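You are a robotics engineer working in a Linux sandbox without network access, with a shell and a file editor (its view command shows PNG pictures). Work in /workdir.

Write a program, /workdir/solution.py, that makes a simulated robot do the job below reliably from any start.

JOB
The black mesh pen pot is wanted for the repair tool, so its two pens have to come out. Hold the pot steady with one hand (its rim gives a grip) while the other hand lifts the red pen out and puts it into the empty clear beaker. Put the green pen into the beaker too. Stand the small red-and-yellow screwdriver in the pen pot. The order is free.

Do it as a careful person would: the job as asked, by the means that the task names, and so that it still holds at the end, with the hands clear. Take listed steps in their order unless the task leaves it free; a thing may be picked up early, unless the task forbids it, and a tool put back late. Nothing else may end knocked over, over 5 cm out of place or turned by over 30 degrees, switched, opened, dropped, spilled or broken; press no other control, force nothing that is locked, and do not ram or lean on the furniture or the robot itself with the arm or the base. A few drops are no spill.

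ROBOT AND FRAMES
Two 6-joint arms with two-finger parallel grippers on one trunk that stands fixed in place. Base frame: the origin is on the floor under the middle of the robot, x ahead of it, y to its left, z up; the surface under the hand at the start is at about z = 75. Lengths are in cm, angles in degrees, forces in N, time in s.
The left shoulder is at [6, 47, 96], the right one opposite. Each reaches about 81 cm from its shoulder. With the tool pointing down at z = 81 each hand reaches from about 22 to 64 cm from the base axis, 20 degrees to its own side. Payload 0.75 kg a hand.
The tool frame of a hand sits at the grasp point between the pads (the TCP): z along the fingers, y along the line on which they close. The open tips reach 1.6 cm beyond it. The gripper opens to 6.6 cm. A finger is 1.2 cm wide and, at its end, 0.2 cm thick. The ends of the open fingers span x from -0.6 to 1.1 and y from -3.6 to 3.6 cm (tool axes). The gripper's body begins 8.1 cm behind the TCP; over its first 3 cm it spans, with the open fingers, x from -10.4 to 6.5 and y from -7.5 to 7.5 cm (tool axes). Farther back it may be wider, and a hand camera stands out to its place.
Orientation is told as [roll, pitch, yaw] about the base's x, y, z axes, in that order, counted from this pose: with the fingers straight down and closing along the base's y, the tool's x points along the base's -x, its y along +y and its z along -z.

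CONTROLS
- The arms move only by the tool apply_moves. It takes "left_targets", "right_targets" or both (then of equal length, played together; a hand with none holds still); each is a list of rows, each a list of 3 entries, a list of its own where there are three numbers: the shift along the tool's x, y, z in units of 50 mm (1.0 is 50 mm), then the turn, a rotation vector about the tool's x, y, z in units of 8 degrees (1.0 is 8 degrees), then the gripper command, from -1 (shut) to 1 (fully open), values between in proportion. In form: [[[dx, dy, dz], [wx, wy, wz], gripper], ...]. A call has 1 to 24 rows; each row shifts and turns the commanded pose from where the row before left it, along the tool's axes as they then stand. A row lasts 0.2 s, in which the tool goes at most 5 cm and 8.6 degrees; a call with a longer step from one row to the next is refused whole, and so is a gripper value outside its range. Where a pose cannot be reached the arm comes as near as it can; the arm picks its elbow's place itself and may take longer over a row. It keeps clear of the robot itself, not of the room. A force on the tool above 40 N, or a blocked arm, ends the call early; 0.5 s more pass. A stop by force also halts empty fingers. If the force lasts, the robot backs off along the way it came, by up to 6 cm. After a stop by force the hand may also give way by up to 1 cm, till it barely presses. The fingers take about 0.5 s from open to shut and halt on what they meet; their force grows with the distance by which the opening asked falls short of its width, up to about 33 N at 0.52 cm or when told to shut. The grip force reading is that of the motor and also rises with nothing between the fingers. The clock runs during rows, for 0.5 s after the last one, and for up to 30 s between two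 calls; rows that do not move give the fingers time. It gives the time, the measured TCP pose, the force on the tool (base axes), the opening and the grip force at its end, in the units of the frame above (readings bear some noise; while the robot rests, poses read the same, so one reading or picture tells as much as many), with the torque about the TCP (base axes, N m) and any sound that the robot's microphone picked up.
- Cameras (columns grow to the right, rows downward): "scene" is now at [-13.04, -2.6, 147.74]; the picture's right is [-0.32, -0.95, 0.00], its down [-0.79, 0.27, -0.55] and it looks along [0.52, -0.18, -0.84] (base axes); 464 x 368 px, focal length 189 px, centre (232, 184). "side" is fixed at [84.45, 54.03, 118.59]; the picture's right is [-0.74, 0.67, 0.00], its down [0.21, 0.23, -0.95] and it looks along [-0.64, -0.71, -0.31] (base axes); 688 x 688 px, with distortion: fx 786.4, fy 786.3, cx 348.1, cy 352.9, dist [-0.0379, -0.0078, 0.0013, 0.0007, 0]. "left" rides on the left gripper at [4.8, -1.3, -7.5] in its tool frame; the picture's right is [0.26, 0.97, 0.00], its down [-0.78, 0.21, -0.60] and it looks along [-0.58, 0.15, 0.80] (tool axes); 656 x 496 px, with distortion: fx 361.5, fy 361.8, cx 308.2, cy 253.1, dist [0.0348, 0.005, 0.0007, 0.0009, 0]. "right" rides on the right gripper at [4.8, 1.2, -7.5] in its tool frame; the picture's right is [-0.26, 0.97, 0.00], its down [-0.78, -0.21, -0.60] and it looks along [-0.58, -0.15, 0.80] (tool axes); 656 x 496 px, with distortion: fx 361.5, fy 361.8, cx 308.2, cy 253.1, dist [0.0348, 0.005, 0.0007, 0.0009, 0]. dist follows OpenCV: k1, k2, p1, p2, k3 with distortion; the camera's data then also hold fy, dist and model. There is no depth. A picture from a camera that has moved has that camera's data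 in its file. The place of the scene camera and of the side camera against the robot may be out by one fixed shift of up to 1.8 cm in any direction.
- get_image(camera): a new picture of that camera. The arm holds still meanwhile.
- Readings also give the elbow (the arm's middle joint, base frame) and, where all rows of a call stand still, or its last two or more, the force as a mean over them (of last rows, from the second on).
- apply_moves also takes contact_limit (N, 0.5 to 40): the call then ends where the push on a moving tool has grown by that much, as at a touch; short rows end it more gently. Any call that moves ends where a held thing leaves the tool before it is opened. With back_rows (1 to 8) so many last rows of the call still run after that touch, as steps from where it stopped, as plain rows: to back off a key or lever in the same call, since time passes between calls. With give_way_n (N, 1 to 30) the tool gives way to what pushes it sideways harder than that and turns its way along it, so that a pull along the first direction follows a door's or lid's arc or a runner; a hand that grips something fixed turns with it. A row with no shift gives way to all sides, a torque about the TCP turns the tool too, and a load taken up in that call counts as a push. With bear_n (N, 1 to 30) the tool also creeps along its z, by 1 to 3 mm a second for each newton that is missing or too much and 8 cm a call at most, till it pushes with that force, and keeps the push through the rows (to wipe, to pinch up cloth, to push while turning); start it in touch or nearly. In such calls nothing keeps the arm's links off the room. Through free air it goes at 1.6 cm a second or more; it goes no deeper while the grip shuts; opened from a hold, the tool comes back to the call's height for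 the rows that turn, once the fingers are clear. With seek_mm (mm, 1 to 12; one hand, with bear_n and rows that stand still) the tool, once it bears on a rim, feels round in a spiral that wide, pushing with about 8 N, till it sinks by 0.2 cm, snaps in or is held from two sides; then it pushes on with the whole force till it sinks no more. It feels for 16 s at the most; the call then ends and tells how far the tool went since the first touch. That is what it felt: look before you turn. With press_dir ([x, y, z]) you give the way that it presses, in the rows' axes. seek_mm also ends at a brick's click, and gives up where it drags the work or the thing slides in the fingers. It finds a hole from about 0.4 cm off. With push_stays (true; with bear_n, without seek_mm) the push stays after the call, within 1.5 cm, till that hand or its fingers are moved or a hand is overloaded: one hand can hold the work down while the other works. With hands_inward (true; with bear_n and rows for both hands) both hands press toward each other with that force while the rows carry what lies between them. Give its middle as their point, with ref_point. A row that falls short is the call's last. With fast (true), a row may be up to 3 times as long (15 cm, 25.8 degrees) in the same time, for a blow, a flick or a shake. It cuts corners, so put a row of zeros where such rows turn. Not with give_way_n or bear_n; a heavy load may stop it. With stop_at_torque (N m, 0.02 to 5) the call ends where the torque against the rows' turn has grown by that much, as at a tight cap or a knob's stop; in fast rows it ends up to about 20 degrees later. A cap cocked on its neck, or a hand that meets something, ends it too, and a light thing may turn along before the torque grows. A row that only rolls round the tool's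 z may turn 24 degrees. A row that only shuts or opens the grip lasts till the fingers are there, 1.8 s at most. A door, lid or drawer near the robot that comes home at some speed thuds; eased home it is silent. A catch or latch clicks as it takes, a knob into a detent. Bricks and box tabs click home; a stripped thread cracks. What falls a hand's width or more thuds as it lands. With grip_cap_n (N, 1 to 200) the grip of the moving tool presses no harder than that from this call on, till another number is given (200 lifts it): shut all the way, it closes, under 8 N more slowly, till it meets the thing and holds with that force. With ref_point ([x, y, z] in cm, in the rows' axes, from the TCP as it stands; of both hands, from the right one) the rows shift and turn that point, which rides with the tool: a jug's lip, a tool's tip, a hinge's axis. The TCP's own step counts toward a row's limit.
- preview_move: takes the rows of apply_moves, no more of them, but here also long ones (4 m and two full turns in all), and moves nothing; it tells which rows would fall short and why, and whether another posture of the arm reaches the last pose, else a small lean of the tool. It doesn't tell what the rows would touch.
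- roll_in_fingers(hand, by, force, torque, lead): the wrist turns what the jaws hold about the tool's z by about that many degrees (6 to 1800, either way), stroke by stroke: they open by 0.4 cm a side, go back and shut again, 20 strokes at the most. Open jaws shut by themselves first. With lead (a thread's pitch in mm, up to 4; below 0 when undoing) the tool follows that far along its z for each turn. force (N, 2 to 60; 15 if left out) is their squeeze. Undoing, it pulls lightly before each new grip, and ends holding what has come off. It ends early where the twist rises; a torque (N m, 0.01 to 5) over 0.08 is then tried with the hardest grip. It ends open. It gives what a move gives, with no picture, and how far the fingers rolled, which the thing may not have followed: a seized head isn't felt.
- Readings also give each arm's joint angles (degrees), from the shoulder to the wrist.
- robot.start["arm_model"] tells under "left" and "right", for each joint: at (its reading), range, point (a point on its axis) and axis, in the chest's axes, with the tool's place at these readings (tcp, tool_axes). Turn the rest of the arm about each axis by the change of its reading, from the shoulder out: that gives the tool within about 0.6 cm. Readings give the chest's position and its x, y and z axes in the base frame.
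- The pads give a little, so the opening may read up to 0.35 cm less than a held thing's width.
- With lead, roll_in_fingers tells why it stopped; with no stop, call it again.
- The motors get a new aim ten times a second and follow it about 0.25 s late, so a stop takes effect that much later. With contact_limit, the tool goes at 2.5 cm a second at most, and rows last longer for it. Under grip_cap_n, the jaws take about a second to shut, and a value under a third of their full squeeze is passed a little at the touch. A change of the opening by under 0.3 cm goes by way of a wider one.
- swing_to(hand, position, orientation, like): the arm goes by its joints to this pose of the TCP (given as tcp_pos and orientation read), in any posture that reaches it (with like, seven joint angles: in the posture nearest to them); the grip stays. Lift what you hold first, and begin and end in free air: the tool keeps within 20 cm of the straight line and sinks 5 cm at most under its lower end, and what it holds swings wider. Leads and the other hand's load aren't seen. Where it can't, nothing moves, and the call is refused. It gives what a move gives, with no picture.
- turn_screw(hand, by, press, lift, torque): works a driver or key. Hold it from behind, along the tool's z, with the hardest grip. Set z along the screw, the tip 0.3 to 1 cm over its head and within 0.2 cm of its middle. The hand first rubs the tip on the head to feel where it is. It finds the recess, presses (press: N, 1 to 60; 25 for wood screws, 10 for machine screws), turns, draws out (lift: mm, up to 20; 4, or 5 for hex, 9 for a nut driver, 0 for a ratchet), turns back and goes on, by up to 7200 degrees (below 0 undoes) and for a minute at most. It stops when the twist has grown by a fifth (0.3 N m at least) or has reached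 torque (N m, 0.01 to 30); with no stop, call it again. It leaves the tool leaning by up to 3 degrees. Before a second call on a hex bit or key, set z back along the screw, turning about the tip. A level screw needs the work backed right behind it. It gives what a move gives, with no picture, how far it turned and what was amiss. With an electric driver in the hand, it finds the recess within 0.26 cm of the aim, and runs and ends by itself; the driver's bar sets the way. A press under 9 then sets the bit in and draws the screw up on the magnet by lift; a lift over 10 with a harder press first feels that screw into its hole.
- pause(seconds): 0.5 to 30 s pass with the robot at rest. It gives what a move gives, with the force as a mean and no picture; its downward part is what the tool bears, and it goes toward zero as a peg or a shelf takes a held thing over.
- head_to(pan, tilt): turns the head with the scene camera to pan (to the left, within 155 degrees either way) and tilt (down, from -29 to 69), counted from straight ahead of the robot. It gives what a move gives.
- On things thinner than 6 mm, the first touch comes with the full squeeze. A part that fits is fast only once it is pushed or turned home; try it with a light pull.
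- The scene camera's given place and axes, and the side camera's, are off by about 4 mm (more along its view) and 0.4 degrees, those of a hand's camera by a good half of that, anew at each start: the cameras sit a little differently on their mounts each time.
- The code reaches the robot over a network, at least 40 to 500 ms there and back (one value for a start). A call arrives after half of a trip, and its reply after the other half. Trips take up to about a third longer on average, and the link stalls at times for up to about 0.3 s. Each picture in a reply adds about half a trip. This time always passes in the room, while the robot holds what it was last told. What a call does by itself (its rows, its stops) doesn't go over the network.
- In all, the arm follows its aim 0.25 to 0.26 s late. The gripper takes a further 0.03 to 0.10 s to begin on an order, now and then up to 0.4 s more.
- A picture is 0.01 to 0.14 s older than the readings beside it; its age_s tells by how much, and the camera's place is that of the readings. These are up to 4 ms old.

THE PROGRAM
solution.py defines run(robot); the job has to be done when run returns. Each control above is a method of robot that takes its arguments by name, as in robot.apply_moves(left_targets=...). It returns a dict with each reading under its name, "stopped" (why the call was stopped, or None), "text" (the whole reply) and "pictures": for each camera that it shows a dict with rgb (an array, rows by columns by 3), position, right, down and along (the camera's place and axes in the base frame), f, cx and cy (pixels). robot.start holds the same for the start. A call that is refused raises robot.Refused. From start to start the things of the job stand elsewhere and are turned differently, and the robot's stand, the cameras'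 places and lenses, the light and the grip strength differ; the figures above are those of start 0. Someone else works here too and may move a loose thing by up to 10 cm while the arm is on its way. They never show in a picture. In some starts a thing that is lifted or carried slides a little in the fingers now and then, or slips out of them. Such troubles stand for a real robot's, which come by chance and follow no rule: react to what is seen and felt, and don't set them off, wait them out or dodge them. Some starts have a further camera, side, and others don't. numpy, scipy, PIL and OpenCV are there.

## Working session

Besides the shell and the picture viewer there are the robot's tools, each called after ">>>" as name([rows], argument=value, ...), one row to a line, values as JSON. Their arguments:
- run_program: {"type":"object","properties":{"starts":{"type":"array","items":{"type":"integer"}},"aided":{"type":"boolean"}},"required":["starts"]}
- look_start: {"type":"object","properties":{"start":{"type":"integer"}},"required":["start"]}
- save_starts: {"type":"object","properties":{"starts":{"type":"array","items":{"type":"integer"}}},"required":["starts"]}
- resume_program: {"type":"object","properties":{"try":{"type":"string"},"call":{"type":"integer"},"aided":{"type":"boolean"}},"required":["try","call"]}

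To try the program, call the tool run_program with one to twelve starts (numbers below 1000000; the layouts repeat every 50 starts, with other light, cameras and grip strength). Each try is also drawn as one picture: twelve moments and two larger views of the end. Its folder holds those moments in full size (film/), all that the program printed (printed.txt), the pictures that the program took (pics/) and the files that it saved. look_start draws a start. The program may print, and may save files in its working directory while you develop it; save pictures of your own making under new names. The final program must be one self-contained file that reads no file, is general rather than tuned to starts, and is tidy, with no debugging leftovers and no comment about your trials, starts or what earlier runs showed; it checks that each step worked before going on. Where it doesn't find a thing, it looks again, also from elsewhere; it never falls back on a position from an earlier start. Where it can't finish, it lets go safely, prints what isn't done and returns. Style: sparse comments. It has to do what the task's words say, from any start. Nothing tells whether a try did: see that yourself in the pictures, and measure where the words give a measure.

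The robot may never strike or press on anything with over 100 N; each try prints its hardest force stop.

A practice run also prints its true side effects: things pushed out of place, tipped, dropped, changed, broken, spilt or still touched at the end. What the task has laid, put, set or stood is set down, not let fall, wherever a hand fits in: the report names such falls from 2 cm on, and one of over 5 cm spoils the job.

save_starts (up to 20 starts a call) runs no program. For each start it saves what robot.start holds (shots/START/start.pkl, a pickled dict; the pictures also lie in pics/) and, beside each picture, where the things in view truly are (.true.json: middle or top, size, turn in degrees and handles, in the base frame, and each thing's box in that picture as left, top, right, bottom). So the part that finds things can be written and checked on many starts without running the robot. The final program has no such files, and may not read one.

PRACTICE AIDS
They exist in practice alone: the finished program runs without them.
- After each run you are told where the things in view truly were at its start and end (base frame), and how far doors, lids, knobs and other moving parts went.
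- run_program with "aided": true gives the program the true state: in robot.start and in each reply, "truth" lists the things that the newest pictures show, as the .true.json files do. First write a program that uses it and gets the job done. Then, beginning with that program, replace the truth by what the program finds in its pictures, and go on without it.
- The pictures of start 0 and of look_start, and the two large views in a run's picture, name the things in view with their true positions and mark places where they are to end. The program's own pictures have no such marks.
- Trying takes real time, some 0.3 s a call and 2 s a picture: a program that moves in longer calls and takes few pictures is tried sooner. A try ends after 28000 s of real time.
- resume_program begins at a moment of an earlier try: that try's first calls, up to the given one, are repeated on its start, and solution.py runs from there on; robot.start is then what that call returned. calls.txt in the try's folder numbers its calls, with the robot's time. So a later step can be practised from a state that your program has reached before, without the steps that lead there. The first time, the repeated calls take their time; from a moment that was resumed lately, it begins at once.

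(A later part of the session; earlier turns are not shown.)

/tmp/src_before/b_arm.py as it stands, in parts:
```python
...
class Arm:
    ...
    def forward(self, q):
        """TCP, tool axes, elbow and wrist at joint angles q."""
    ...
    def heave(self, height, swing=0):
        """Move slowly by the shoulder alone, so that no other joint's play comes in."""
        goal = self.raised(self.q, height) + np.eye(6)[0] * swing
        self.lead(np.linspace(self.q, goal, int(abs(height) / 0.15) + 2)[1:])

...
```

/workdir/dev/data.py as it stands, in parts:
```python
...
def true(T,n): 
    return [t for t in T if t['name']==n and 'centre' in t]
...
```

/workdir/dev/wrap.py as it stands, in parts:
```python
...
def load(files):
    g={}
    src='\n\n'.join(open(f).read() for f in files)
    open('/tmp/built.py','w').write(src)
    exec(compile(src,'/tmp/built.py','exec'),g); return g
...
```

View /tmp/m1.png

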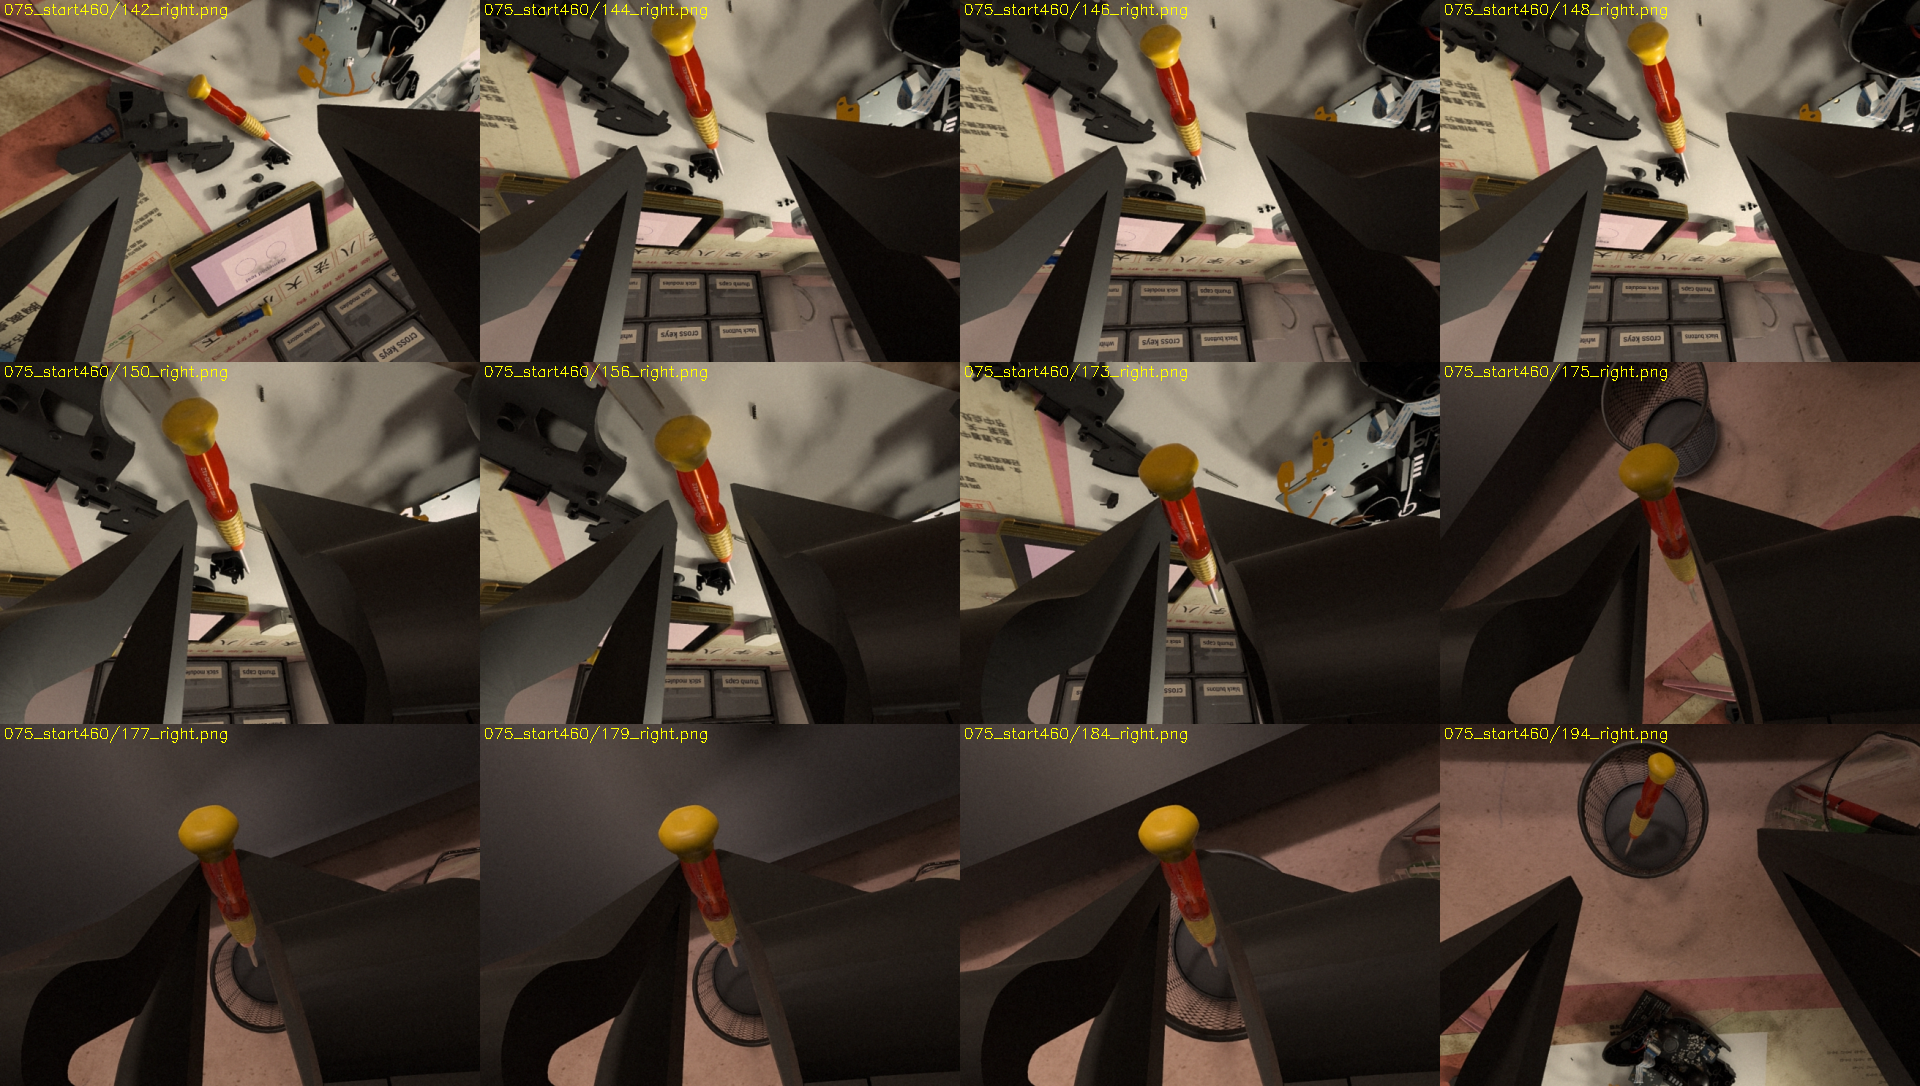

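```bash
cd /workdir; sed -n 12,116p src/g_plan.py; sed -n 188,217p src/g_plan.py; sed -n 1,40p src/a_base.py; grep -n "def heave" -A48 src/b_arm.py
```

```text
class Plans:
    """Candidate poses, as arrays with one entry for each; indexing selects among them."""

    def __init__(self, **fields):
        vars(self).update(fields)

    def __getitem__(self, index):
        return Plans(**{name: values[index] for name, values in vars(self).items()})

    def best(self, count):
        """Cheap but varied ones: each is marked down for the cheaper ones that are turned alike."""
        plans = self[np.isfinite(self.cost)]
        cells = np.round(2.5 * plans.R[..., ::2]).reshape(-1, 6) @ 7 ** np.arange(6)
        order = np.lexsort((plans.cost, cells))
        rank = np.arange(len(order)) - np.searchsorted(cells[order], cells[order])
        return plans[order[np.argsort(plans.cost[order] + 200 / count * rank)[:count]]]

    def least(self):
        return self.cost.min(initial=np.inf)

    def first(self, purpose):
        if self.least() == np.inf:
            raise NoRoom(f"no free pose {purpose}")
        return self[np.argmin(self.cost)]


def penalty(value, poor, wanted):
    """A cost that rises from 0 at the wanted value through 1 at the poor one."""
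    return (shortfall(value, wanted) / (wanted - poor)) ** 2


def barrier(value, least, wanted):
    return np.where(value > least, penalty(value, least, wanted), np.inf)


class Bench:
    """What is known of the things and the arms, and the poses that it leaves free."""

    def __init__(self, robot):
        self.robot = robot
        self.left, self.right = Arm(robot, "left"), Arm(robot, "right")
        self.left.other, self.right.other = self.right, self.left
        self.vessels = self.pot, self.beaker = pen_pot(), beaker()
        self.pens, self.driver = [pen("red pen", RED), pen("green pen", GREEN)], screwdriver()
        self.red, self.rods = self.pens[0], self.pens + [self.driver]
        self.unconfirmed = set()
        self.holder = None

    def contents(self, vessel):
        return [rod for rod in self.rods if rod.place is vessel]

    def lost_pens(self):
        return [rod for rod in self.pens if rod.place is None]

    @staticmethod
    def padded(arm, q, gap=None):
        """The arm's spheres, grown by what its unknown tilt may add."""
        centres, radii = arm.spheres(q, gap)
        lever = norm(centres - arm.forward(q)[0][..., None, :], axis=-1)
        return centres, radii + np.minimum(0.06 * lever, 1)

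    def room(self, arm, q, gap=None, close=False, alone=False):
        """Clearance at postures; with `close` the fingers and load may come near the work."""
        centres, radii = self.padded(arm, q, gap)
        x, y, z = np.moveaxis(centres, -1, 0)
        free = np.minimum(z - TABLE, outside(CLUTTER_FRONT - x, z - CLUTTER_TOP))
        for vessel in self.vessels:
            if vessel.foot is None:
                free = np.minimum(free, outside(STAND_FRONT - x, z - TABLE - 14))
                continue
            aside = norm(centres[..., :2] - vessel.foot[:2], axis=-1) - vessel.radius
            above = z - vessel.foot[2] - vessel.height
            berth = 0 if close else 1
            free = np.minimum(free, outside(aside - berth, above - 2 * berth))
            for top in (rod.spheres()[-4:] for rod in self.contents(vessel)):
                free = np.minimum(free, (distances(centres, top[:, :3]) - top[:, 3]).min(-1))
        if close:
            free[..., FINGERS_AND_LOAD] = np.inf
        free = np.minimum.reduce([free, outside(x - STAND_FRONT, z - STAND_TOP),
                                  outside(CORNER_X - x, CORNER_Y - y), BACK - x])
        if not alone:
            others, sizes = self.padded(arm.other, arm.other.q)
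            free = np.minimum(free, (distances(centres, others) - sizes).min(-1))
        own = distances(centres[..., HOUSING, :], centres[..., FOREARM, :]).min((-1, -2)) - 5
        return np.minimum((free - radii).min(-1), own)

    def route(self, arm, goal, gap):
        """Corners of a free way in joint space to a posture."""
        t = np.linspace(0, 1, 17)[1:, None]
        ends = np.array([arm.q, goal])
        given = self.room(arm, ends, gap)
        for count, scatter in ((1, 0), (50, 0.15), (120, 0.3), (200, 0.5)):
            share = RNG.uniform(0.15, 0.85, (count, 1))
            detour = scatter * RNG.normal(size=(count, 6)) / EFFORT ** 0.5
            via = arm.q + share * (goal - arm.q) + detour
            paths = np.concatenate([arm.q + t * (via[:, None] - arm.q),
                                    via[:, None] + t * (goal - via[:, None])], 1)
            away = distances(arm.forward(paths)[0], arm.forward(ends)[0])
            wanted = np.minimum((given - 0.3 + 0.2 * away).min(-1), 2.0)
            fine = (self.room(arm, paths, gap) > wanted).all(1) & (arm.leeway(via) > -3 * DEG)
            if fine.any():
                length = norm((via[:, None] - ends) * EFFORT, axis=-1).sum(1)
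                return [via[np.argmin(np.where(fine, length, np.inf))], goal]
        raise NoRoom(f"no free way for the {arm.name} arm")


    def table_grasps(self, arm, rod, exits, by_head=True):
        n, across = len(exits), unit(np.cross(UP, rod.axis))
        z = -UP @ rotation(RNG.uniform(-50, 50, (n, 1)) * DEG * across)
        plans = self.pinches(arm, rod, z, by_head)
        lowest = (plans.p + plans.R @ TIP)[:, 2] - 0.5 * abs(plans.R[:, 2, 0])
        touch = np.interp(plans.pivot / DEG, *DRIVER_TOUCH) if rod is self.driver else TOUCH
        under = rod.at(plans.s)[:, 2] - np.maximum(rod.radius(plans.s), 0.45) + touch
        plans.p += z * ((under - lowest) / z[:, 2])[:, None]
        plans.entry, plans.exit = 5 * unit(UP - z), exits
        walls = np.vstack([vessel.spheres()[::2] - [0, 0, depth, 0]
                           for vessel in self.vessels for depth in (3, 5, 7, 9)])
        way = plans.p + np.linspace(0, 1, 4)[:, None, None] * exits
        plans.cost += 6 * barrier(finger_room(way, plans.R, TABLE_GAP, walls).min(0), -0.4, 1.2)
        return plans

    def pulls(self, arm, rod):
        """Grasps anywhere on a lying rod, with exits that take its head to open ground."""
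        plans = self.table_grasps(arm, rod, disc(6000, 16) + 2 * UP, by_head=False)
        # The last two points are where the hand needs room to take the rod by its head.
        points = rod.at(np.r_[np.linspace(0, rod.length, 8), 9, 14])
        way = points + np.linspace(0, 1, 7)[:, None, None, None] * plans.exit[:, None]
        clear = way[..., 0] - STAND_FRONT
        for vessel in self.vessels:
            clear = np.minimum(clear, norm((way - vessel.foot)[..., :2], axis=-1) - vessel.radius)
        plans.cost += (barrier((clear - np.minimum(clear[0], 1.5))[..., :8].min((0, 2)), -0.4, 0)
                       + 6 * barrier(clear[-1, :, 8:].min(1), 3, 10)
                       + 3 * penalty(CLUTTER_FRONT - way[-1, :, :8, 0].max(1), -2, 1))
        return self.rate(arm, plans, TABLE_GAP, True)

"""Move two pens from the mesh pot to the beaker, then stand the screwdriver in the pot.

Lengths are in cm and angles in radians. The arms' readings are only roughly true, so every
grasp and every placing is aimed by fitting a model of the thing to the hand camera's picture.
"""
from copy import copy

import cv2
import numpy as np
from numpy.linalg import norm
from scipy.linalg import block_diag
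from scipy.spatial.transform import Rotation

DEG = np.pi / 180
UP = np.array([0.0, 0.0, 1.0])
TABLE = 75.0
STAND_FRONT, STAND_TOP = 17.0, 83.5
CLUTTER_FRONT, CLUTTER_TOP = 38.0, 78.7
# Tall things stand along the back of the bench and in its far left corner.
BACK, CORNER_X, CORNER_Y = 76.0, 60.0, 25.0
FULL_GAP = 6.6
RNG = np.random.default_rng(0)


class Trouble(Exception):
    """A step did not work out."""


class NoRoom(Trouble):
    """No free pose, way or view was found."""


def unit(v):
    v = np.asarray(v, float)
    return v / np.maximum(norm(v, axis=-1, keepdims=True), 1e-9)


def dot(a, b):
    return np.sum(a * b, axis=-1)

186:    def heave(self, height, swing=0):
187-        """Move slowly by the shoulder alone, so that no other joint's play comes in."""
188-        goal = self.raised(self.q, height) + np.eye(6)[0] * swing
189-        self.lead(np.linspace(self.q, goal, int(abs(height) / 0.15) + 2)[1:])
190-
191-    def lower(self, goal, touching):
192-        """Sink in ever smaller steps unless held up; returns the height left over the goal."""
193-        lag, across = 0, self.R[:, 1]
194-        while (height := self.p[2] - goal[2]) > 0.08 and lag < 0.8:
195-            before, step = self.p[2], max(height - 0.6, height / 3, 0.07)
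196-            end = self.forward(self.raised(self.q, -height))[0]
197-            sweep = np.cross(UP, end - self.shoulder)
198-            self.heave(-step, dot(goal - end, across) * dot(sweep, across) / dot(sweep, sweep))
199-            sunk = before - self.p[2]
200-            lag = max(lag + step - sunk, 0)
201-            if touching and sunk < 0.04 and (lag > 0.4 or height < 0.25):
202-                break
203-        return self.p[2] - goal[2]
204-
205-    def grip(self, opening, force=200):
206-        self.send([], opening, rest=6, grip_cap_n=force)
```

```bash
cd /workdir; cat dev/sol_pic.py; cat > solution.py <<'E'
def run(robot):
    s=robot.start; print(s['right_tcp_pos'],s['right_orientation'],s['right_finger_gap'],s['right_ft_force'],s.get('sound'))
    robot.get_image(camera='right'); robot.get_image(camera='side')
E
```

```text
def run(robot):
    for c in ('left','right','scene','side'):
        try: robot.get_image(camera=c)
        except Exception as e: pass
```

>>> resume_program(try="075_start460", call=139)

```text
start 460: the program ran to its end; ended at 257 s after 2 calls; force stops 0; side effects: none; picture: runs/076_start460/film.png
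truly, at the start (base frame, cm): pen pot middle [26.5, -4.2, 79.9], turned 63.0 degrees; pen middle [27.6, -3.9, 81.4], turned 64.0 degrees; pen middle [25.9, -3.1, 81.4], turned 60.0 degrees; red screwdriver middle [58.1, -12.2, 75.7], turned -151.0 degrees; pen pot top [26.5, -4.2, 75.4], turned 63.0 degrees; lab beaker middle [25.5, 11.6, 79.7], turned 15.0 degrees; thumb stick middle [47.6, -2.0, 78.2], turned to -0.0 degrees (shut 0.0, open 20.0); thumb stick middle [53.7, 1.1, 78.3], turned to -0.0 degrees (shut 0.0, open 20.0); ribbon cable middle [50.4, -4.3, 77.7], turned to 0.1 degrees (shut 0.0, open 50.0); opened gamepad middle [51.6, -1.6, 76.6], turned -90.0 degrees; worn battery pack middle [46.8, -4.4, 75.3], turned -34.0 degrees; ribbon loop middle [52.1, -5.3, 78.1], turned to -0.0 degrees (shut 0.0, open 50.0); pair of tweezers middle [48.2, -19.9, 75.5], turned -134.0 degrees; tweezer leg middle [47.8, -21.1, 75.5], turned to -0.0 degrees (shut 0.0, open 4.0); flex tail middle [57.3, -2.4, 78.4], turned to -0.0 degrees (shut 0.0, open 50.0); flex contact pad middle [54.6, -7.6, 78.3], turned to 1.5 degrees (shut 0.0, open 50.0)
truly, at the end (base frame, cm): pen pot middle [26.4, -3.6, 79.9], turned 68.0 degrees; pen middle [26.2, 12.2, 81.6], turned 29.0 degrees; pen middle [27.4, 11.3, 81.9], turned 43.0 degrees; red screwdriver middle [58.1, -12.2, 75.7], turned -151.0 degrees; pen pot top [26.4, -3.6, 75.4], turned 68.0 degrees; swivel cap middle [52.9, -15.1, 75.8], turned to -0.0 degrees (shut 0.0, open 360.0); tiny spring middle [51.9, -13.1, 75.1], turned -90.0 degrees; inner frame middle [54.3, -19.3, 75.7], turned -123.0 degrees; hinge pin middle [58.6, -10.1, 75.1], turned -109.0 degrees; flex contact pad middle [54.6, -7.6, 78.3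], turned to 1.5 degrees (shut 0.0, open 50.0); shoulder trigger middle [61.7, -11.3, 75.7], turned -91.0 degrees; small button middle [62.2, -17.3, 75.3], turned -90.0 degrees; torn rubber dome middle [63.2, -13.5, 75.3], turned -90.0 degrees; tweezer leg middle [47.8, -21.1, 75.5], turned to -0.0 degrees (shut 0.0, open 4.0); pair of tweezers middle [48.2, -19.9, 75.5], turned -134.0 degrees; flex cable middle [57.7, -4.8, 78.1], turned to -0.0 degrees (shut 0.0, open 50.0)
truly, parts that move: thumb stick turns from 0 (shut) to 20 (open) degrees: -0 at the start, -0 to -0 on the way, -0 at the end; thumb stick turns from 0 (shut) to 20 (open) degrees: -0 at the start, -0 to -0 on the way, -0 at the end; ribbon cable turns from 0 (shut) to 50 (open) degrees: 0.1 at the start, 0.1 to 0.1 on the way, 0.1 at the end; ribbon loop turns from 0 (shut) to 50 (open) degrees: -0 at the start, -0 to -0 on the way, -0 at the end; tweezer leg turns from 0 (shut) to 4 (open) degrees: -0 at the start, -0 to -0 on the way, -0 at the end; flex tail turns from 0 (shut) to 50 (open) degrees: -0 at the start, -0 to -0 on the way, -0 at the end; flex contact pad turns from 0 (shut) to 50 (open) degrees: 1.5 at the start, 1.5 to 1.5 on the way, 1.5 at the end; flex cable turns from 0 (shut) to 50 (open) degrees: -0 at the start, -0 to -0 on the way, -0 at the end
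[54.51, -14.82, 77.25] [-0.6, -18.3, 27.0] 2.21 [-4.0, -3.8, 3.9] None
```

>>> resume_program(try="075_start460", call=140)

```text
start 460: the program ran to its end; ended at 260 s after 2 calls; force stops 0; side effects: screwdriver is still touched; picture: runs/077_start460/film.png
truly, at the start (base frame, cm): pen pot middle [26.5, -4.2, 79.9], turned 63.0 degrees; pen middle [27.6, -3.9, 81.4], turned 64.0 degrees; pen middle [25.9, -3.1, 81.4], turned 60.0 degrees; red screwdriver middle [58.1, -12.2, 75.7], turned -151.0 degrees; pen pot top [26.5, -4.2, 75.4], turned 63.0 degrees; lab beaker middle [25.5, 11.6, 79.7], turned 15.0 degrees; thumb stick middle [47.6, -2.0, 78.2], turned to -0.0 degrees (shut 0.0, open 20.0); thumb stick middle [53.7, 1.1, 78.3], turned to -0.0 degrees (shut 0.0, open 20.0); ribbon cable middle [50.4, -4.3, 77.7], turned to 0.1 degrees (shut 0.0, open 50.0); opened gamepad middle [51.6, -1.6, 76.6], turned -90.0 degrees; worn battery pack middle [46.8, -4.4, 75.3], turned -34.0 degrees; ribbon loop middle [52.1, -5.3, 78.1], turned to -0.0 degrees (shut 0.0, open 50.0); pair of tweezers middle [48.2, -19.9, 75.5], turned -134.0 degrees; tweezer leg middle [47.8, -21.1, 75.5], turned to -0.0 degrees (shut 0.0, open 4.0); flex tail middle [57.3, -2.4, 78.4], turned to -0.0 degrees (shut 0.0, open 50.0); flex contact pad middle [54.6, -7.6, 78.3], turned to 1.5 degrees (shut 0.0, open 50.0)
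truly, at the end (base frame, cm): pen pot middle [26.4, -3.6, 79.9], turned 68.0 degrees; pen middle [26.2, 12.2, 81.6], turned 29.0 degrees; pen middle [27.4, 11.3, 81.9], turned 43.0 degrees; red screwdriver middle [58.1, -12.2, 75.7], turned -151.0 degrees; pen pot top [26.4, -3.6, 75.4], turned 68.0 degrees; swivel cap middle [52.9, -15.0, 75.8], turned to 0.0 degrees (shut 0.0, open 360.0); tiny spring middle [51.9, -13.1, 75.1], turned -90.0 degrees; inner frame middle [54.3, -19.3, 75.7], turned -123.0 degrees; hinge pin middle [58.6, -10.1, 75.1], turned -109.0 degrees; flex contact pad middle [54.6, -7.6, 78.3], turned to 1.5 degrees (shut 0.0, open 50.0); shoulder trigger middle [61.7, -11.3, 75.7], turned -94.0 degrees; small button middle [62.2, -17.3, 75.3], turned -90.0 degrees; torn rubber dome middle [63.2, -13.5, 75.3], turned -90.0 degrees; ribbon loop middle [52.1, -5.3, 78.1], turned to -0.0 degrees (shut 0.0, open 50.0); tweezer leg middle [47.8, -21.1, 75.5], turned to -0.0 degrees (shut 0.0, open 4.0); pair of tweezers middle [48.2, -19.9, 75.5], turned -134.0 degrees
truly, parts that move: thumb stick turns from 0 (shut) to 20 (open) degrees: -0 at the start, -0 to -0 on the way, -0 at the end; thumb stick turns from 0 (shut) to 20 (open) degrees: -0 at the start, -0 to -0 on the way, -0 at the end; ribbon cable turns from 0 (shut) to 50 (open) degrees: 0.1 at the start, 0.1 to 0.1 on the way, 0.1 at the end; ribbon loop turns from 0 (shut) to 50 (open) degrees: -0 at the start, -0 to -0 on the way, -0 at the end; tweezer leg turns from 0 (shut) to 4 (open) degrees: -0 at the start, -0 to -0 on the way, -0 at the end; flex tail turns from 0 (shut) to 50 (open) degrees: -0 at the start, -0 to -0 on the way, -0 at the end; flex contact pad turns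 from 0 (shut) to 50 (open) degrees: 1.5 at the start, 1.5 to 1.5 on the way, 1.5 at the end; swivel cap turns from 0 (shut) to 360 (open) degrees: -0 at the start, -0 to -0 on the way, 0 at the end
[54.43, -14.84, 77.04] [-0.5, -18.1, 27.0] 1.2 [-9.3, -6.7, 3.4] None
```

>>> resume_program(try="075_start460", call=141)

```text
start 460: the program ran to its end; ended at 261 s after 2 calls; force stops 0; side effects: screwdriver is still touched; picture: runs/078_start460/film.png
truly, at the start (base frame, cm): pen pot middle [26.5, -4.2, 79.9], turned 63.0 degrees; pen middle [27.6, -3.9, 81.4], turned 64.0 degrees; pen middle [25.9, -3.1, 81.4], turned 60.0 degrees; red screwdriver middle [58.1, -12.2, 75.7], turned -151.0 degrees; pen pot top [26.5, -4.2, 75.4], turned 63.0 degrees; lab beaker middle [25.5, 11.6, 79.7], turned 15.0 degrees; thumb stick middle [47.6, -2.0, 78.2], turned to -0.0 degrees (shut 0.0, open 20.0); thumb stick middle [53.7, 1.1, 78.3], turned to -0.0 degrees (shut 0.0, open 20.0); ribbon cable middle [50.4, -4.3, 77.7], turned to 0.1 degrees (shut 0.0, open 50.0); opened gamepad middle [51.6, -1.6, 76.6], turned -90.0 degrees; worn battery pack middle [46.8, -4.4, 75.3], turned -34.0 degrees; ribbon loop middle [52.1, -5.3, 78.1], turned to -0.0 degrees (shut 0.0, open 50.0); pair of tweezers middle [48.2, -19.9, 75.5], turned -134.0 degrees; tweezer leg middle [47.8, -21.1, 75.5], turned to -0.0 degrees (shut 0.0, open 4.0); flex tail middle [57.3, -2.4, 78.4], turned to -0.0 degrees (shut 0.0, open 50.0); flex contact pad middle [54.6, -7.6, 78.3], turned to 1.5 degrees (shut 0.0, open 50.0)
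truly, at the end (base frame, cm): pen pot middle [26.4, -3.6, 79.9], turned 68.0 degrees; pen middle [26.2, 12.2, 81.6], turned 29.0 degrees; pen middle [27.4, 11.3, 81.9], turned 43.0 degrees; red screwdriver middle [58.2, -12.2, 75.7], turned -152.0 degrees; pen pot top [26.4, -3.6, 75.4], turned 68.0 degrees; swivel cap middle [52.9, -15.1, 75.8], turned to -0.4 degrees (shut 0.0, open 360.0); tiny spring middle [51.9, -13.1, 75.1], turned -90.0 degrees; inner frame middle [54.3, -19.3, 75.7], turned -123.0 degrees; hinge pin middle [58.6, -10.1, 75.1], turned -109.0 degrees; flex contact pad middle [54.6, -7.6, 78.3], turned to 1.5 degrees (shut 0.0, open 50.0); shoulder trigger middle [61.7, -11.3, 75.7], turned -95.0 degrees; small button middle [62.2, -17.3, 75.3], turned -90.0 degrees; torn rubber dome middle [63.2, -13.5, 75.3], turned -90.0 degrees; ribbon loop middle [52.1, -5.3, 78.1], turned to -0.0 degrees (shut 0.0, open 50.0); tweezer leg middle [47.8, -21.1, 75.5], turned to -0.0 degrees (shut 0.0, open 4.0); pair of tweezers middle [48.2, -19.9, 75.5], turned -134.0 degrees
truly, parts that move: thumb stick turns from 0 (shut) to 20 (open) degrees: -0 at the start, -0 to -0 on the way, -0 at the end; thumb stick turns from 0 (shut) to 20 (open) degrees: -0 at the start, -0 to -0 on the way, -0 at the end; ribbon cable turns from 0 (shut) to 50 (open) degrees: 0.1 at the start, 0.1 to 0.1 on the way, 0.1 at the end; ribbon loop turns from 0 (shut) to 50 (open) degrees: -0 at the start, -0 to -0 on the way, -0 at the end; tweezer leg turns from 0 (shut) to 4 (open) degrees: -0 at the start, -0 to -0 on the way, -0 at the end; flex tail turns from 0 (shut) to 50 (open) degrees: -0 at the start, -0 to -0 on the way, -0 at the end; flex contact pad turns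 from 0 (shut) to 50 (open) degrees: 1.5 at the start, 1.5 to 1.5 on the way, 1.5 at the end; swivel cap turns from 0 (shut) to 360 (open) degrees: -0 at the start, -0.5 to -0 on the way, -0.4 at the end
[54.47, -14.9, 77.02] [-0.8, -18.1, 27.0] 1.13 [1.5, -0.1, 4.6] None
```

>>> resume_program(try="075_start460", call=142)

```text
start 460: the program ran to its end; ended at 265 s after 2 calls; force stops 0; side effects: trigger right tipped; trigger right was pushed out of place; screwdriver is still touched; picture: runs/079_start460/film.png
truly, at the start (base frame, cm): pen pot middle [26.5, -4.2, 79.9], turned 63.0 degrees; pen middle [27.6, -3.9, 81.4], turned 64.0 degrees; pen middle [25.9, -3.1, 81.4], turned 60.0 degrees; red screwdriver middle [58.1, -12.2, 75.7], turned -151.0 degrees; pen pot top [26.5, -4.2, 75.4], turned 63.0 degrees; lab beaker middle [25.5, 11.6, 79.7], turned 15.0 degrees; thumb stick middle [47.6, -2.0, 78.2], turned to -0.0 degrees (shut 0.0, open 20.0); thumb stick middle [53.7, 1.1, 78.3], turned to -0.0 degrees (shut 0.0, open 20.0); ribbon cable middle [50.4, -4.3, 77.7], turned to 0.1 degrees (shut 0.0, open 50.0); opened gamepad middle [51.6, -1.6, 76.6], turned -90.0 degrees; worn battery pack middle [46.8, -4.4, 75.3], turned -34.0 degrees; ribbon loop middle [52.1, -5.3, 78.1], turned to -0.0 degrees (shut 0.0, open 50.0); pair of tweezers middle [48.2, -19.9, 75.5], turned -134.0 degrees; tweezer leg middle [47.8, -21.1, 75.5], turned to -0.0 degrees (shut 0.0, open 4.0); flex tail middle [57.3, -2.4, 78.4], turned to -0.0 degrees (shut 0.0, open 50.0); flex contact pad middle [54.6, -7.6, 78.3], turned to 1.5 degrees (shut 0.0, open 50.0)
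truly, at the end (base frame, cm): pen pot middle [26.4, -3.6, 79.9], turned 68.0 degrees; pen middle [26.2, 12.2, 81.6], turned 29.0 degrees; pen middle [27.4, 11.3, 81.9], turned 43.0 degrees; red screwdriver middle [58.7, -11.7, 78.1], turned -151.0 degrees; pen pot top [26.4, -3.6, 75.4], turned 68.0 degrees; swivel cap middle [53.5, -14.6, 77.9], turned to -0.3 degrees (shut 0.0, open 360.0); tiny spring middle [51.9, -13.1, 75.1], turned -90.0 degrees; shoulder trigger middle [58.7, -14.0, 76.1], turned 170.0 degrees; flex contact pad middle [54.6, -7.6, 78.3], turned to 1.5 degrees (shut 0.0, open 50.0); hinge pin middle [58.6, -10.1, 75.1], turned -107.0 degrees; inner frame middle [54.2, -19.4, 75.7], turned -123.0 degrees; ribbon loop middle [52.1, -5.3, 78.1], turned to -0.0 degrees (shut 0.0, open 50.0); small button middle [62.2, -17.3, 75.3], turned -90.0 degrees; torn rubber dome middle [63.2, -13.5, 75.3], turned -91.0 degrees; flex cable middle [57.7, -4.8, 78.1], turned to -0.0 degrees (shut 0.0, open 50.0); key board middle [55.6, -4.1, 77.2], turned -90.0 degrees
truly, parts that move: thumb stick turns from 0 (shut) to 20 (open) degrees: -0 at the start, -0 to -0 on the way, -0 at the end; thumb stick turns from 0 (shut) to 20 (open) degrees: -0 at the start, -0 to -0 on the way, -0 at the end; ribbon cable turns from 0 (shut) to 50 (open) degrees: 0.1 at the start, 0.1 to 0.1 on the way, 0.1 at the end; ribbon loop turns from 0 (shut) to 50 (open) degrees: -0 at the start, -0 to -0 on the way, -0 at the end; tweezer leg turns from 0 (shut) to 4 (open) degrees: -0 at the start, -0 to -0 on the way, -0 at the end; flex tail turns from 0 (shut) to 50 (open) degrees: -0 at the start, -0 to -0 on the way, -0 at the end; flex contact pad turns from 0 (shut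) to 50 (open) degrees: 1.5 at the start, 1.5 to 1.5 on the way, 1.5 at the end; swivel cap turns from 0 (shut) to 360 (open) degrees: -0 at the start, -0.5 to -0 on the way, -0.3 at the end
[54.97, -14.44, 79.23] [-0.3, -20.2, 27.1] 1.13 [18.0, 12.5, -6.9] None
```

```bash
cd /workdir; ls runs/076_start460/pics runs/079_start460/pics; python - <<'E'
import cv2,numpy as np,glob
ims=[]
L=[('runs/075_start460/pics/142_right.png',(375,210)),('runs/075_start460/pics/148_right.png',(320,228))]+[(sorted(glob.glob(f'runs/{k}_start460/pics/*right.png'))[-1],(335,305)) for k in('076','077','078','079')]
for f,(x,y) in L:
    im=cv2.imread(f); im=(255*(im/255.)**.55).astype(np.uint8); c=cv2.resize(im[y-55:y+55,x-55:x+55],None,fx=4.5,fy=4.5,interpolation=cv2.INTER_CUBIC); cv2.putText(c,f[5:8]+' '+f[-13:],(2,15),0,.5,(0,255,255)); ims.append(c)
cv2.imwrite('/tmp/m1.png',np.vstack([np.hstack(ims[:3]),np.hstack(ims[3:])]))
E
python - <<'E'
import json,glob
for f in glob.glob('/workdir/shots/*/pics/*.true.json')+glob.glob('/workdir/shots/*/*.true.json'):
    d=json.load(open(f)); T=d if isinstance(d,list) else d.get('things',d)
    t=[x for x in T if 'trigger' in x.get('name','')]
    if t: print(f,t,[x for x in T if 'screwdriver' in x.get('name','')]); break
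E
sed -n 75,185p src/b_arm.py
```

```text
runs/076_start460/pics:
169_right.json
169_right.png
170_side.json
170_side.png

runs/079_start460/pics:
173_right.json
173_right.png
174_side.json
174_side.png
        R = about(2, q[0]) @ about(1, q[1] + q[2]) @ about(2, q[3])
        R = R @ about(1, q[4]) @ about(2, q[5])
        return wrist + self.length * R[..., 2], R, elbow, wrist

    def solve(self, p, R):
        w = p - self.length * R[..., 2] - self.shoulder
        cosine = (dot(w, w) - self.upper ** 2 - self.fore ** 2) / (2 * self.upper * self.fore)
        bend = np.arccos(np.clip(cosine, -1, 1))
        waist = np.arctan2(w[..., 1], w[..., 0])
        lift = np.arctan2(norm(w[..., :2], axis=-1), w[..., 2]) - np.arctan2(
            self.fore * np.sin(bend), self.upper + self.fore * np.cos(bend))
        M = inverse(about(2, waist) @ about(1, lift + bend)) @ R
        return np.stack([waist, lift - self.crook, bend + self.crook,
                         np.arctan2(M[..., 1, 2], M[..., 0, 2]),
                         np.arccos(np.clip(M[..., 2, 2], -1, 1)),
                         np.arctan2(M[..., 2, 1], -M[..., 2, 0])], -1)

    def leeway(self, q):
        """How far the posture is from a joint's end, a straight wrist or full stretch."""
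        ends = np.minimum(q - self.limits[:, 0], self.limits[:, 1] - q).min(-1) - 6 * DEG
        return np.minimum(ends, (q[..., 2] - self.crook - 18 * DEG) / 2)

    def spheres(self, q, gap=None):
        """Centres and radii: links, body of the hand, fingers, load."""
        p, R, elbow, wrist = self.forward(q)
        finger = FINGER + [0, (self.gap if gap is None else gap) / 2, 0, 0]
        load = [self.load.spheres()] if self.load else []
        local = np.vstack([HAND_BODY, finger, finger * [1, -1, 1, 1]] + load)
        hand = p[..., None, :] + local[:, :3] @ inverse(R)
        t = np.linspace(0.15, 1, 7)[:, None]
        fore = wrist[..., None, :] * (1 - t) + elbow[..., None, :] * t
        upper = elbow[..., None, :] * (1 - t[::2]) + self.shoulder * t[::2]
        return np.concatenate([fore, upper, hand], -2), np.r_[[3.8] * 7, [5] * 4, local[:, 3]]

    def send(self, poses, opening=None, rest=2, **options):
        """Lead the commanded pose through the poses."""
        self.opening = self.opening if opening is None else opening
        grip = float(np.clip(2 * self.opening / FULL_GAP - 1, -1, 1))
        rows, (p0, R0) = [], self.command
        for p, R in poses + [poses[-1] if poses else self.command] * rest:
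            shift, turn = (p - p0) / 5, rotvec(R0.T @ R) / (8 * DEG)
            count = int(max(norm(shift), norm(turn)) / 0.95) + 1
            for axes in R0 @ rotation(np.outer(np.arange(count) / count, turn * 8 * DEG)):
                rows.append([(shift @ axes / count).tolist(), (turn / count).tolist(), grip])
            p0, R0 = p, R
        for first in range(0, len(rows), 24):
            targets = {self.name + "_targets": rows[first:first + 24]}
            reply = self.robot.apply_moves(**targets, **options)
            self.read(reply)
            if reply["stopped"] or "out of reach" in reply["text"]:
                self.dropped |= "left the tool" in reply["text"]
                for arm in (self, self.other):
                    arm.read(reply)
                    arm.command, arm.slack = (arm.p, arm.R), np.zeros(6)
                raise Trouble(f"the {self.name} arm stopped: {reply['stopped'] or 'out of reach'}")
        self.command = p0, R0

    def lead(self, postures, opening=None):
        """Go through postures, aiming past each by the joints' play."""
        bias = self.solve(*self.command) - self.q - self.slack
        # The waist bears no weight and makes up most of its lag by itself.
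        bias[0] *= 0.4
        aims, last = [], self.q
        for q in postures:
            moving = abs(q - last) > np.where((q - last) * self.slack > 0, 1e-6, 0.08 * DEG)
            play = PLAY + PLAY_PER_CM * norm((self.forward(q)[3] - self.shoulder)[:2])
            self.slack = np.where(moving, np.sign(q - last) * play, self.slack)
            last = np.where(moving, q, last)
            aims.append(last + bias + self.slack)
        self.send(list(zip(*self.forward(np.array(aims))[:2])), opening)

    def follow(self, corners, opening=None):
        """Go straight in joint space from one posture to the next."""
        postures, q = [], self.q
        for goal in corners:
            p, R = self.forward(np.linspace(q, goal, 21))[:2]
            shift = norm(np.diff(p, axis=0), axis=1).max() / (2.0 if self.load else 3.0)
            turn = max(norm(rotvec(inverse(R[:-1]) @ R[1:]), axis=1).max(), max(abs(goal - q)) / 20)
            # Near full stretch, the joints' friction reads as a large force.
            stretched = min(q[2], goal[2]) - self.crook < 32 * DEG
            count = int(20 * max(shift, turn / (5.5 * DEG)) * (1 + stretched)) + 1
            postures += list(np.linspace(q, goal, count + 1)[1:])
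            q = goal
        self.lead(postures, opening)

    def glide(self, p, R, step=1.0, opening=None):
        """Go along a straight line."""
        turn = rotvec(R @ self.R.T)
        count = int(max(norm(p - self.p) / step, norm(turn) / (4 * DEG))) + 1
        t = np.arange(1, count + 1)[:, None] / count
        self.lead(self.solve(self.p + t * (p - self.p), rotation(t * turn) @ self.R), opening)

    def settle(self, p, R):
        for _ in range(3):
            if norm(p - self.p) > 0.19:
                self.glide(p, R)

    def creep(self, p, R):
        """Go on in short stages, and no farther than one in which the hand is held up."""
        # In the first stage, joints that reverse take up their play.
        way, allowance = p - self.p, 0.25
        for point in np.linspace(self.p, p, int(norm(way) / 0.85) + 2)[1:]:
            self.glide(point, R, step=0.35)
            if (point - self.p) @ unit(way) > (0.65 if self.load else 0.45) + allowance:
                break
            allowance = 0

    def raised(self, q, height):
        """The posture in which the shoulder alone has raised the hand."""
        return q - np.eye(6)[1] * height / norm((self.forward(q)[0] - self.shoulder)[:2])
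```

View /tmp/m1.png

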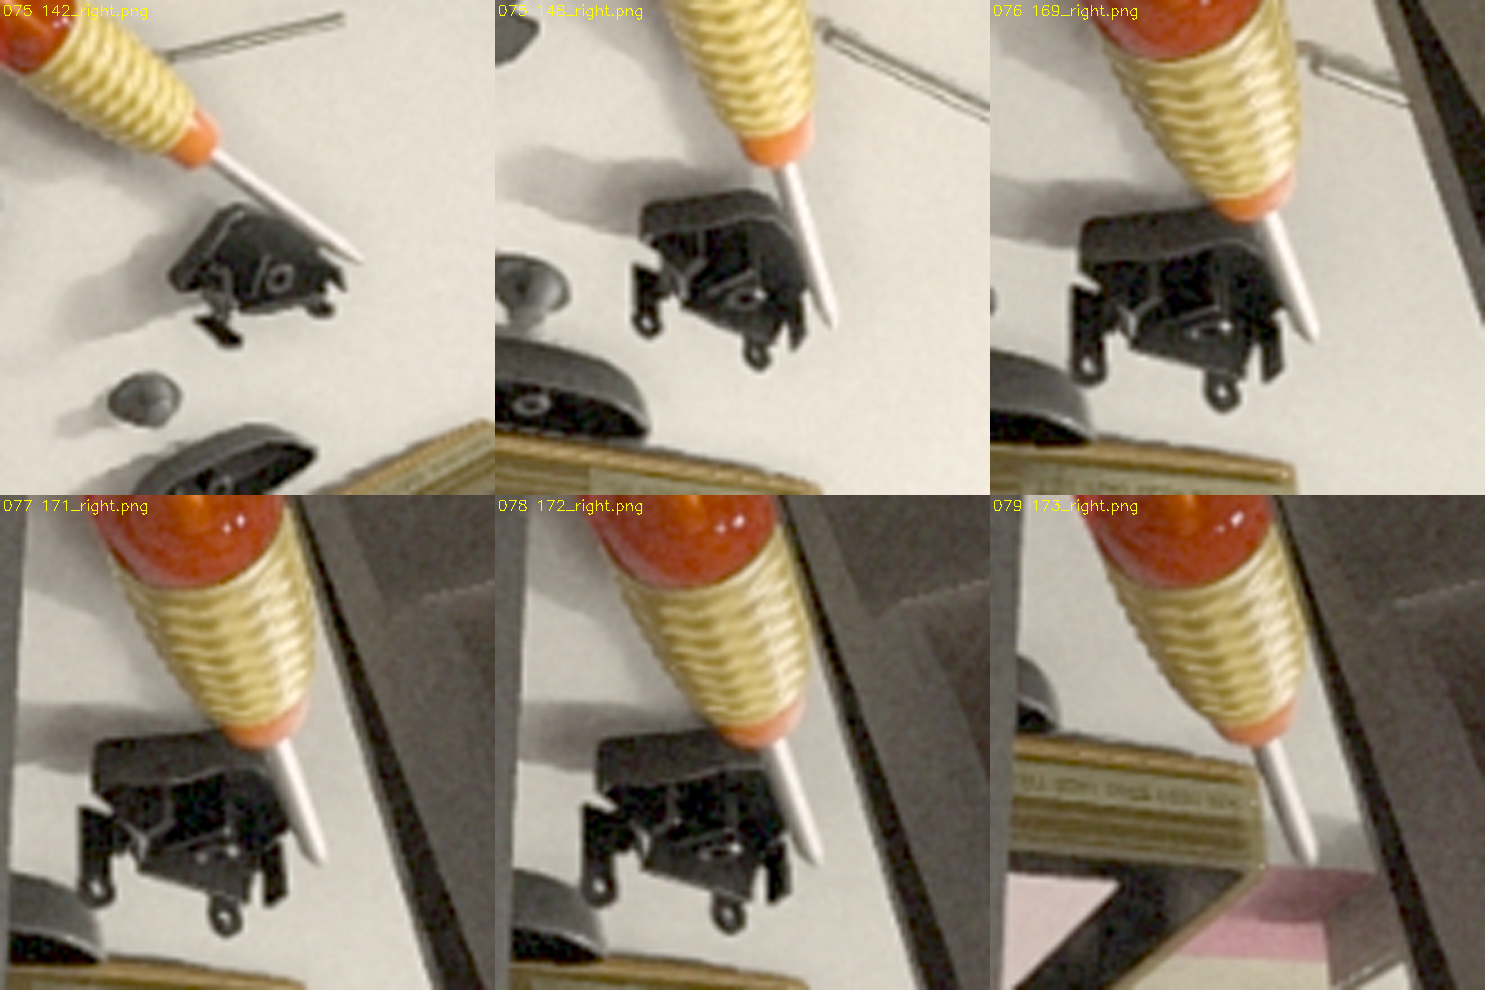

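```bash
cd /workdir; sed -n 18,66p src/b_arm.py; cat > dev/x_flick.py <<'E'
import sys,glob; sys.path.insert(0,'/workdir/dev')
import wrap, numpy as np
np.set_printoptions(precision=2,suppress=True)
def show(robot,a):
    o=robot.get_image(camera='right')
    print(a.p,np.degrees(a.q).round(1),[(t['name'][-7:],t['centre'],t['yaw'],t.get('tilt')) for t in o['truth'] if t['name'] in('shoulder trigger','red screwdriver')])
def run(robot):
    g=wrap.load(sorted(glob.glob('/workdir/src/*.py'))); j=g['Job'](robot); a=j.right; a.opening=0
    a.slack[1]=(g['PLAY']+g['PLAY_PER_CM']*np.linalg.norm((a.forward(a.q)[3]-a.shoulder)[:2]))[1]
    show(robot,a)
    for _ in range(6):
        a.heave(0.3); show(robot,a)
E
cp dev/x_flick.py solution.py
```

```text
EFFORT = np.array([1, 1, 1, 0.6, 0.5, 0.35])


def finger_frame(p, R, gap, points):
    """How far points lie beyond the fingers' edges, their pads and their tips."""
    x, y, z = np.moveaxis((points - p[..., None, :]) @ R - TIP, -1, 0)
    return 0.96 * np.maximum(x - 0.5 + 0.21 * z, -x - 0.5 + 0.35 * z), abs(y) - gap / 2, z


def finger_room(p, R, gap, spheres):
    """Clearance between the two wedge-shaped fingers and some spheres."""
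    x, y, z = finger_frame(p, R, gap, spheres[:, :3])
    through = np.maximum(-0.097 * z - y, 0.93 * (y - 0.27 + 0.4 * z))
    return (outside(outside(x, through), z) - spheres[:, 3]).min(-1)


def bite(p, R, gap, points):
    """How deep the best placed of some points lies in the space that the fingers close on."""
    x, y, z = finger_frame(p, R, gap, points)
    return -outside(outside(x, y - 0.13), z).min(-1)


class Arm:
    """Kinematics, shape and motion of one arm."""

    def __init__(self, robot, name):
        self.robot, self.name = robot, name
        model = robot.start["arm_model"][name]
        points = np.array(model["point"])
        self.shoulder = points[1] + robot.start["chest position"]
        self.limits = np.delete(model["range"], 2, 0) * DEG
        self.limits[4, 0] = 10 * DEG
        self.upper, self.fore = norm(points[3] - points[1]), norm(points[5] - points[3])
        self.length = norm(model["tcp"] - points[5])
        waist = np.sign(model["axis"][0][2]) * model["at"][0] * DEG
        out, _, up = about(2, -waist) @ (points[3] - points[1])
        self.crook = np.arctan2(out, up) - model["at"][1] * DEG
        self.read(robot.start)
        self.command = self.p, self.R
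        self.slack = np.zeros(6)
        self.tilt = np.zeros(3)
        self.opening, self.dropped = FULL_GAP, False
        self.other = self.load = self.way_out = None
        self.eye = self.sight = None

    def read(self, reply):
        self.p = np.array(reply[self.name + "_tcp_pos"], float)
        self.R = Rotation.from_euler(
            "xyz", reply[self.name + "_orientation"], degrees=True).as_matrix() * [-1, 1, -1]
```

>>> resume_program(try="075_start460", call=141, aided=true)

```text
start 460: the program ran to its end; ended at 272 s after 13 calls; force stops 0; side effects: screwdriver is still touched; picture: runs/080_start460/film.png
truly, at the start (base frame, cm): pen pot middle [26.5, -4.2, 79.9], turned 63.0 degrees; pen middle [27.6, -3.9, 81.4], turned 64.0 degrees; pen middle [25.9, -3.1, 81.4], turned 60.0 degrees; red screwdriver middle [58.1, -12.2, 75.7], turned -151.0 degrees; pen pot top [26.5, -4.2, 75.4], turned 63.0 degrees; lab beaker middle [25.5, 11.6, 79.7], turned 15.0 degrees; thumb stick middle [47.6, -2.0, 78.2], turned to -0.0 degrees (shut 0.0, open 20.0); thumb stick middle [53.7, 1.1, 78.3], turned to -0.0 degrees (shut 0.0, open 20.0); ribbon cable middle [50.4, -4.3, 77.7], turned to 0.1 degrees (shut 0.0, open 50.0); opened gamepad middle [51.6, -1.6, 76.6], turned -90.0 degrees; worn battery pack middle [46.8, -4.4, 75.3], turned -34.0 degrees; ribbon loop middle [52.1, -5.3, 78.1], turned to -0.0 degrees (shut 0.0, open 50.0); pair of tweezers middle [48.2, -19.9, 75.5], turned -134.0 degrees; tweezer leg middle [47.8, -21.1, 75.5], turned to -0.0 degrees (shut 0.0, open 4.0); flex tail middle [57.3, -2.4, 78.4], turned to -0.0 degrees (shut 0.0, open 50.0); flex contact pad middle [54.6, -7.6, 78.3], turned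 to 1.5 degrees (shut 0.0, open 50.0)
truly, at the end (base frame, cm): pen pot middle [26.4, -3.6, 79.9], turned 68.0 degrees; pen middle [26.2, 12.2, 81.6], turned 29.0 degrees; pen middle [27.4, 11.3, 81.9], turned 43.0 degrees; red screwdriver middle [58.6, -11.9, 77.5], turned -151.0 degrees; pen pot top [26.4, -3.6, 75.4], turned 68.0 degrees; swivel cap middle [53.4, -14.7, 77.4], turned to 0.4 degrees (shut 0.0, open 360.0); tiny spring middle [51.9, -13.1, 75.1], turned -90.0 degrees; flex contact pad middle [54.6, -7.6, 78.3], turned to 1.5 degrees (shut 0.0, open 50.0); inner frame middle [54.3, -19.3, 75.7], turned -123.0 degrees; hinge pin middle [58.6, -10.1, 75.1], turned -109.0 degrees; shoulder trigger middle [61.7, -11.3, 75.7], turned -91.0 degrees; small button middle [62.2, -17.3, 75.3], turned -90.0 degrees; ribbon loop middle [52.1, -5.3, 78.1], turned to -0.0 degrees (shut 0.0, open 50.0); torn rubber dome middle [63.2, -13.5, 75.3], turned -90.0 degrees; flex cable middle [57.7, -4.8, 78.1], turned to -0.0 degrees (shut 0.0, open 50.0); key board middle [55.6, -4.1, 77.2], turned -90.0 degrees
truly, parts that move: thumb stick turns from 0 (shut) to 20 (open) degrees: -0 at the start, -0 to -0 on the way, -0 at the end; thumb stick turns from 0 (shut) to 20 (open) degrees: -0 at the start, -0 to -0 on the way, -0 at the end; ribbon cable turns from 0 (shut) to 50 (open) degrees: 0.1 at the start, 0.1 to 0.1 on the way, 0.1 at the end; ribbon loop turns from 0 (shut) to 50 (open) degrees: -0 at the start, -0 to -0 on the way, -0 at the end; tweezer leg turns from 0 (shut) to 4 (open) degrees: -0 at the start, -0 to -0 on the way, -0 at the end; flex tail turns from 0 (shut) to 50 (open) degrees: -0 at the start, -0 to -0 on the way, -0 at the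 end; flex contact pad turns from 0 (shut) to 50 (open) degrees: 1.5 at the start, 1.5 to 1.5 on the way, 1.5 at the end; swivel cap turns from 0 (shut) to 360 (open) degrees: -0 at the start, -0.5 to 0.4 on the way, 0.4 at the end
[ 54.47 -14.9   77.02] [34.6 48.2 73.  -4.8 41.  10.9] [('wdriver', [58.2, -12.2, 75.7], -152.0, 1), ('trigger', [61.7, -11.3, 75.7], -95.0, 1)]
[ 54.44 -14.77  77.16] [34.6 48.2 72.8 -4.2 41.4 10.5] [('wdriver', [58.1, -12.1, 75.8], -152.0, 1), ('trigger', [61.7, -11.3, 75.7], -91.0, 0)]
[ 54.55 -14.74  77.52] [34.6 47.8 72.8 -4.4 41.3 10.5] [('wdriver', [58.2, -12.1, 76.2], -151.0, 0), ('trigger', [61.7, -11.3, 75.7], -91.0, 0)]
[ 54.71 -14.65  77.98] [34.6 47.4 72.7 -4.4 41.3 10.4] [('wdriver', [58.4, -12.0, 76.7], -151.0, 0), ('trigger', [61.7, -11.3, 75.7], -91.0, 0)]
[ 54.69 -14.7   78.02] [34.6 47.3 72.9 -4.6 41.3 10.6] [('wdriver', [58.4, -12.0, 76.7], -151.0, 0), ('trigger', [61.7, -11.3, 75.7], -91.0, 0)]
[ 54.84 -14.59  78.38] [34.5 46.9 72.8 -4.1 41.1 10.2] [('wdriver', [58.5, -11.9, 77.1], -151.0, 1), ('trigger', [61.7, -11.3, 75.7], -91.0, 0)]
[ 54.94 -14.61  78.73] [34.4 46.6 72.9 -4.2 41.1 10. ] [('wdriver', [58.6, -11.9, 77.5], -151.0, 1), ('trigger', [61.7, -11.3, 75.7], -91.0, 0)]
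```

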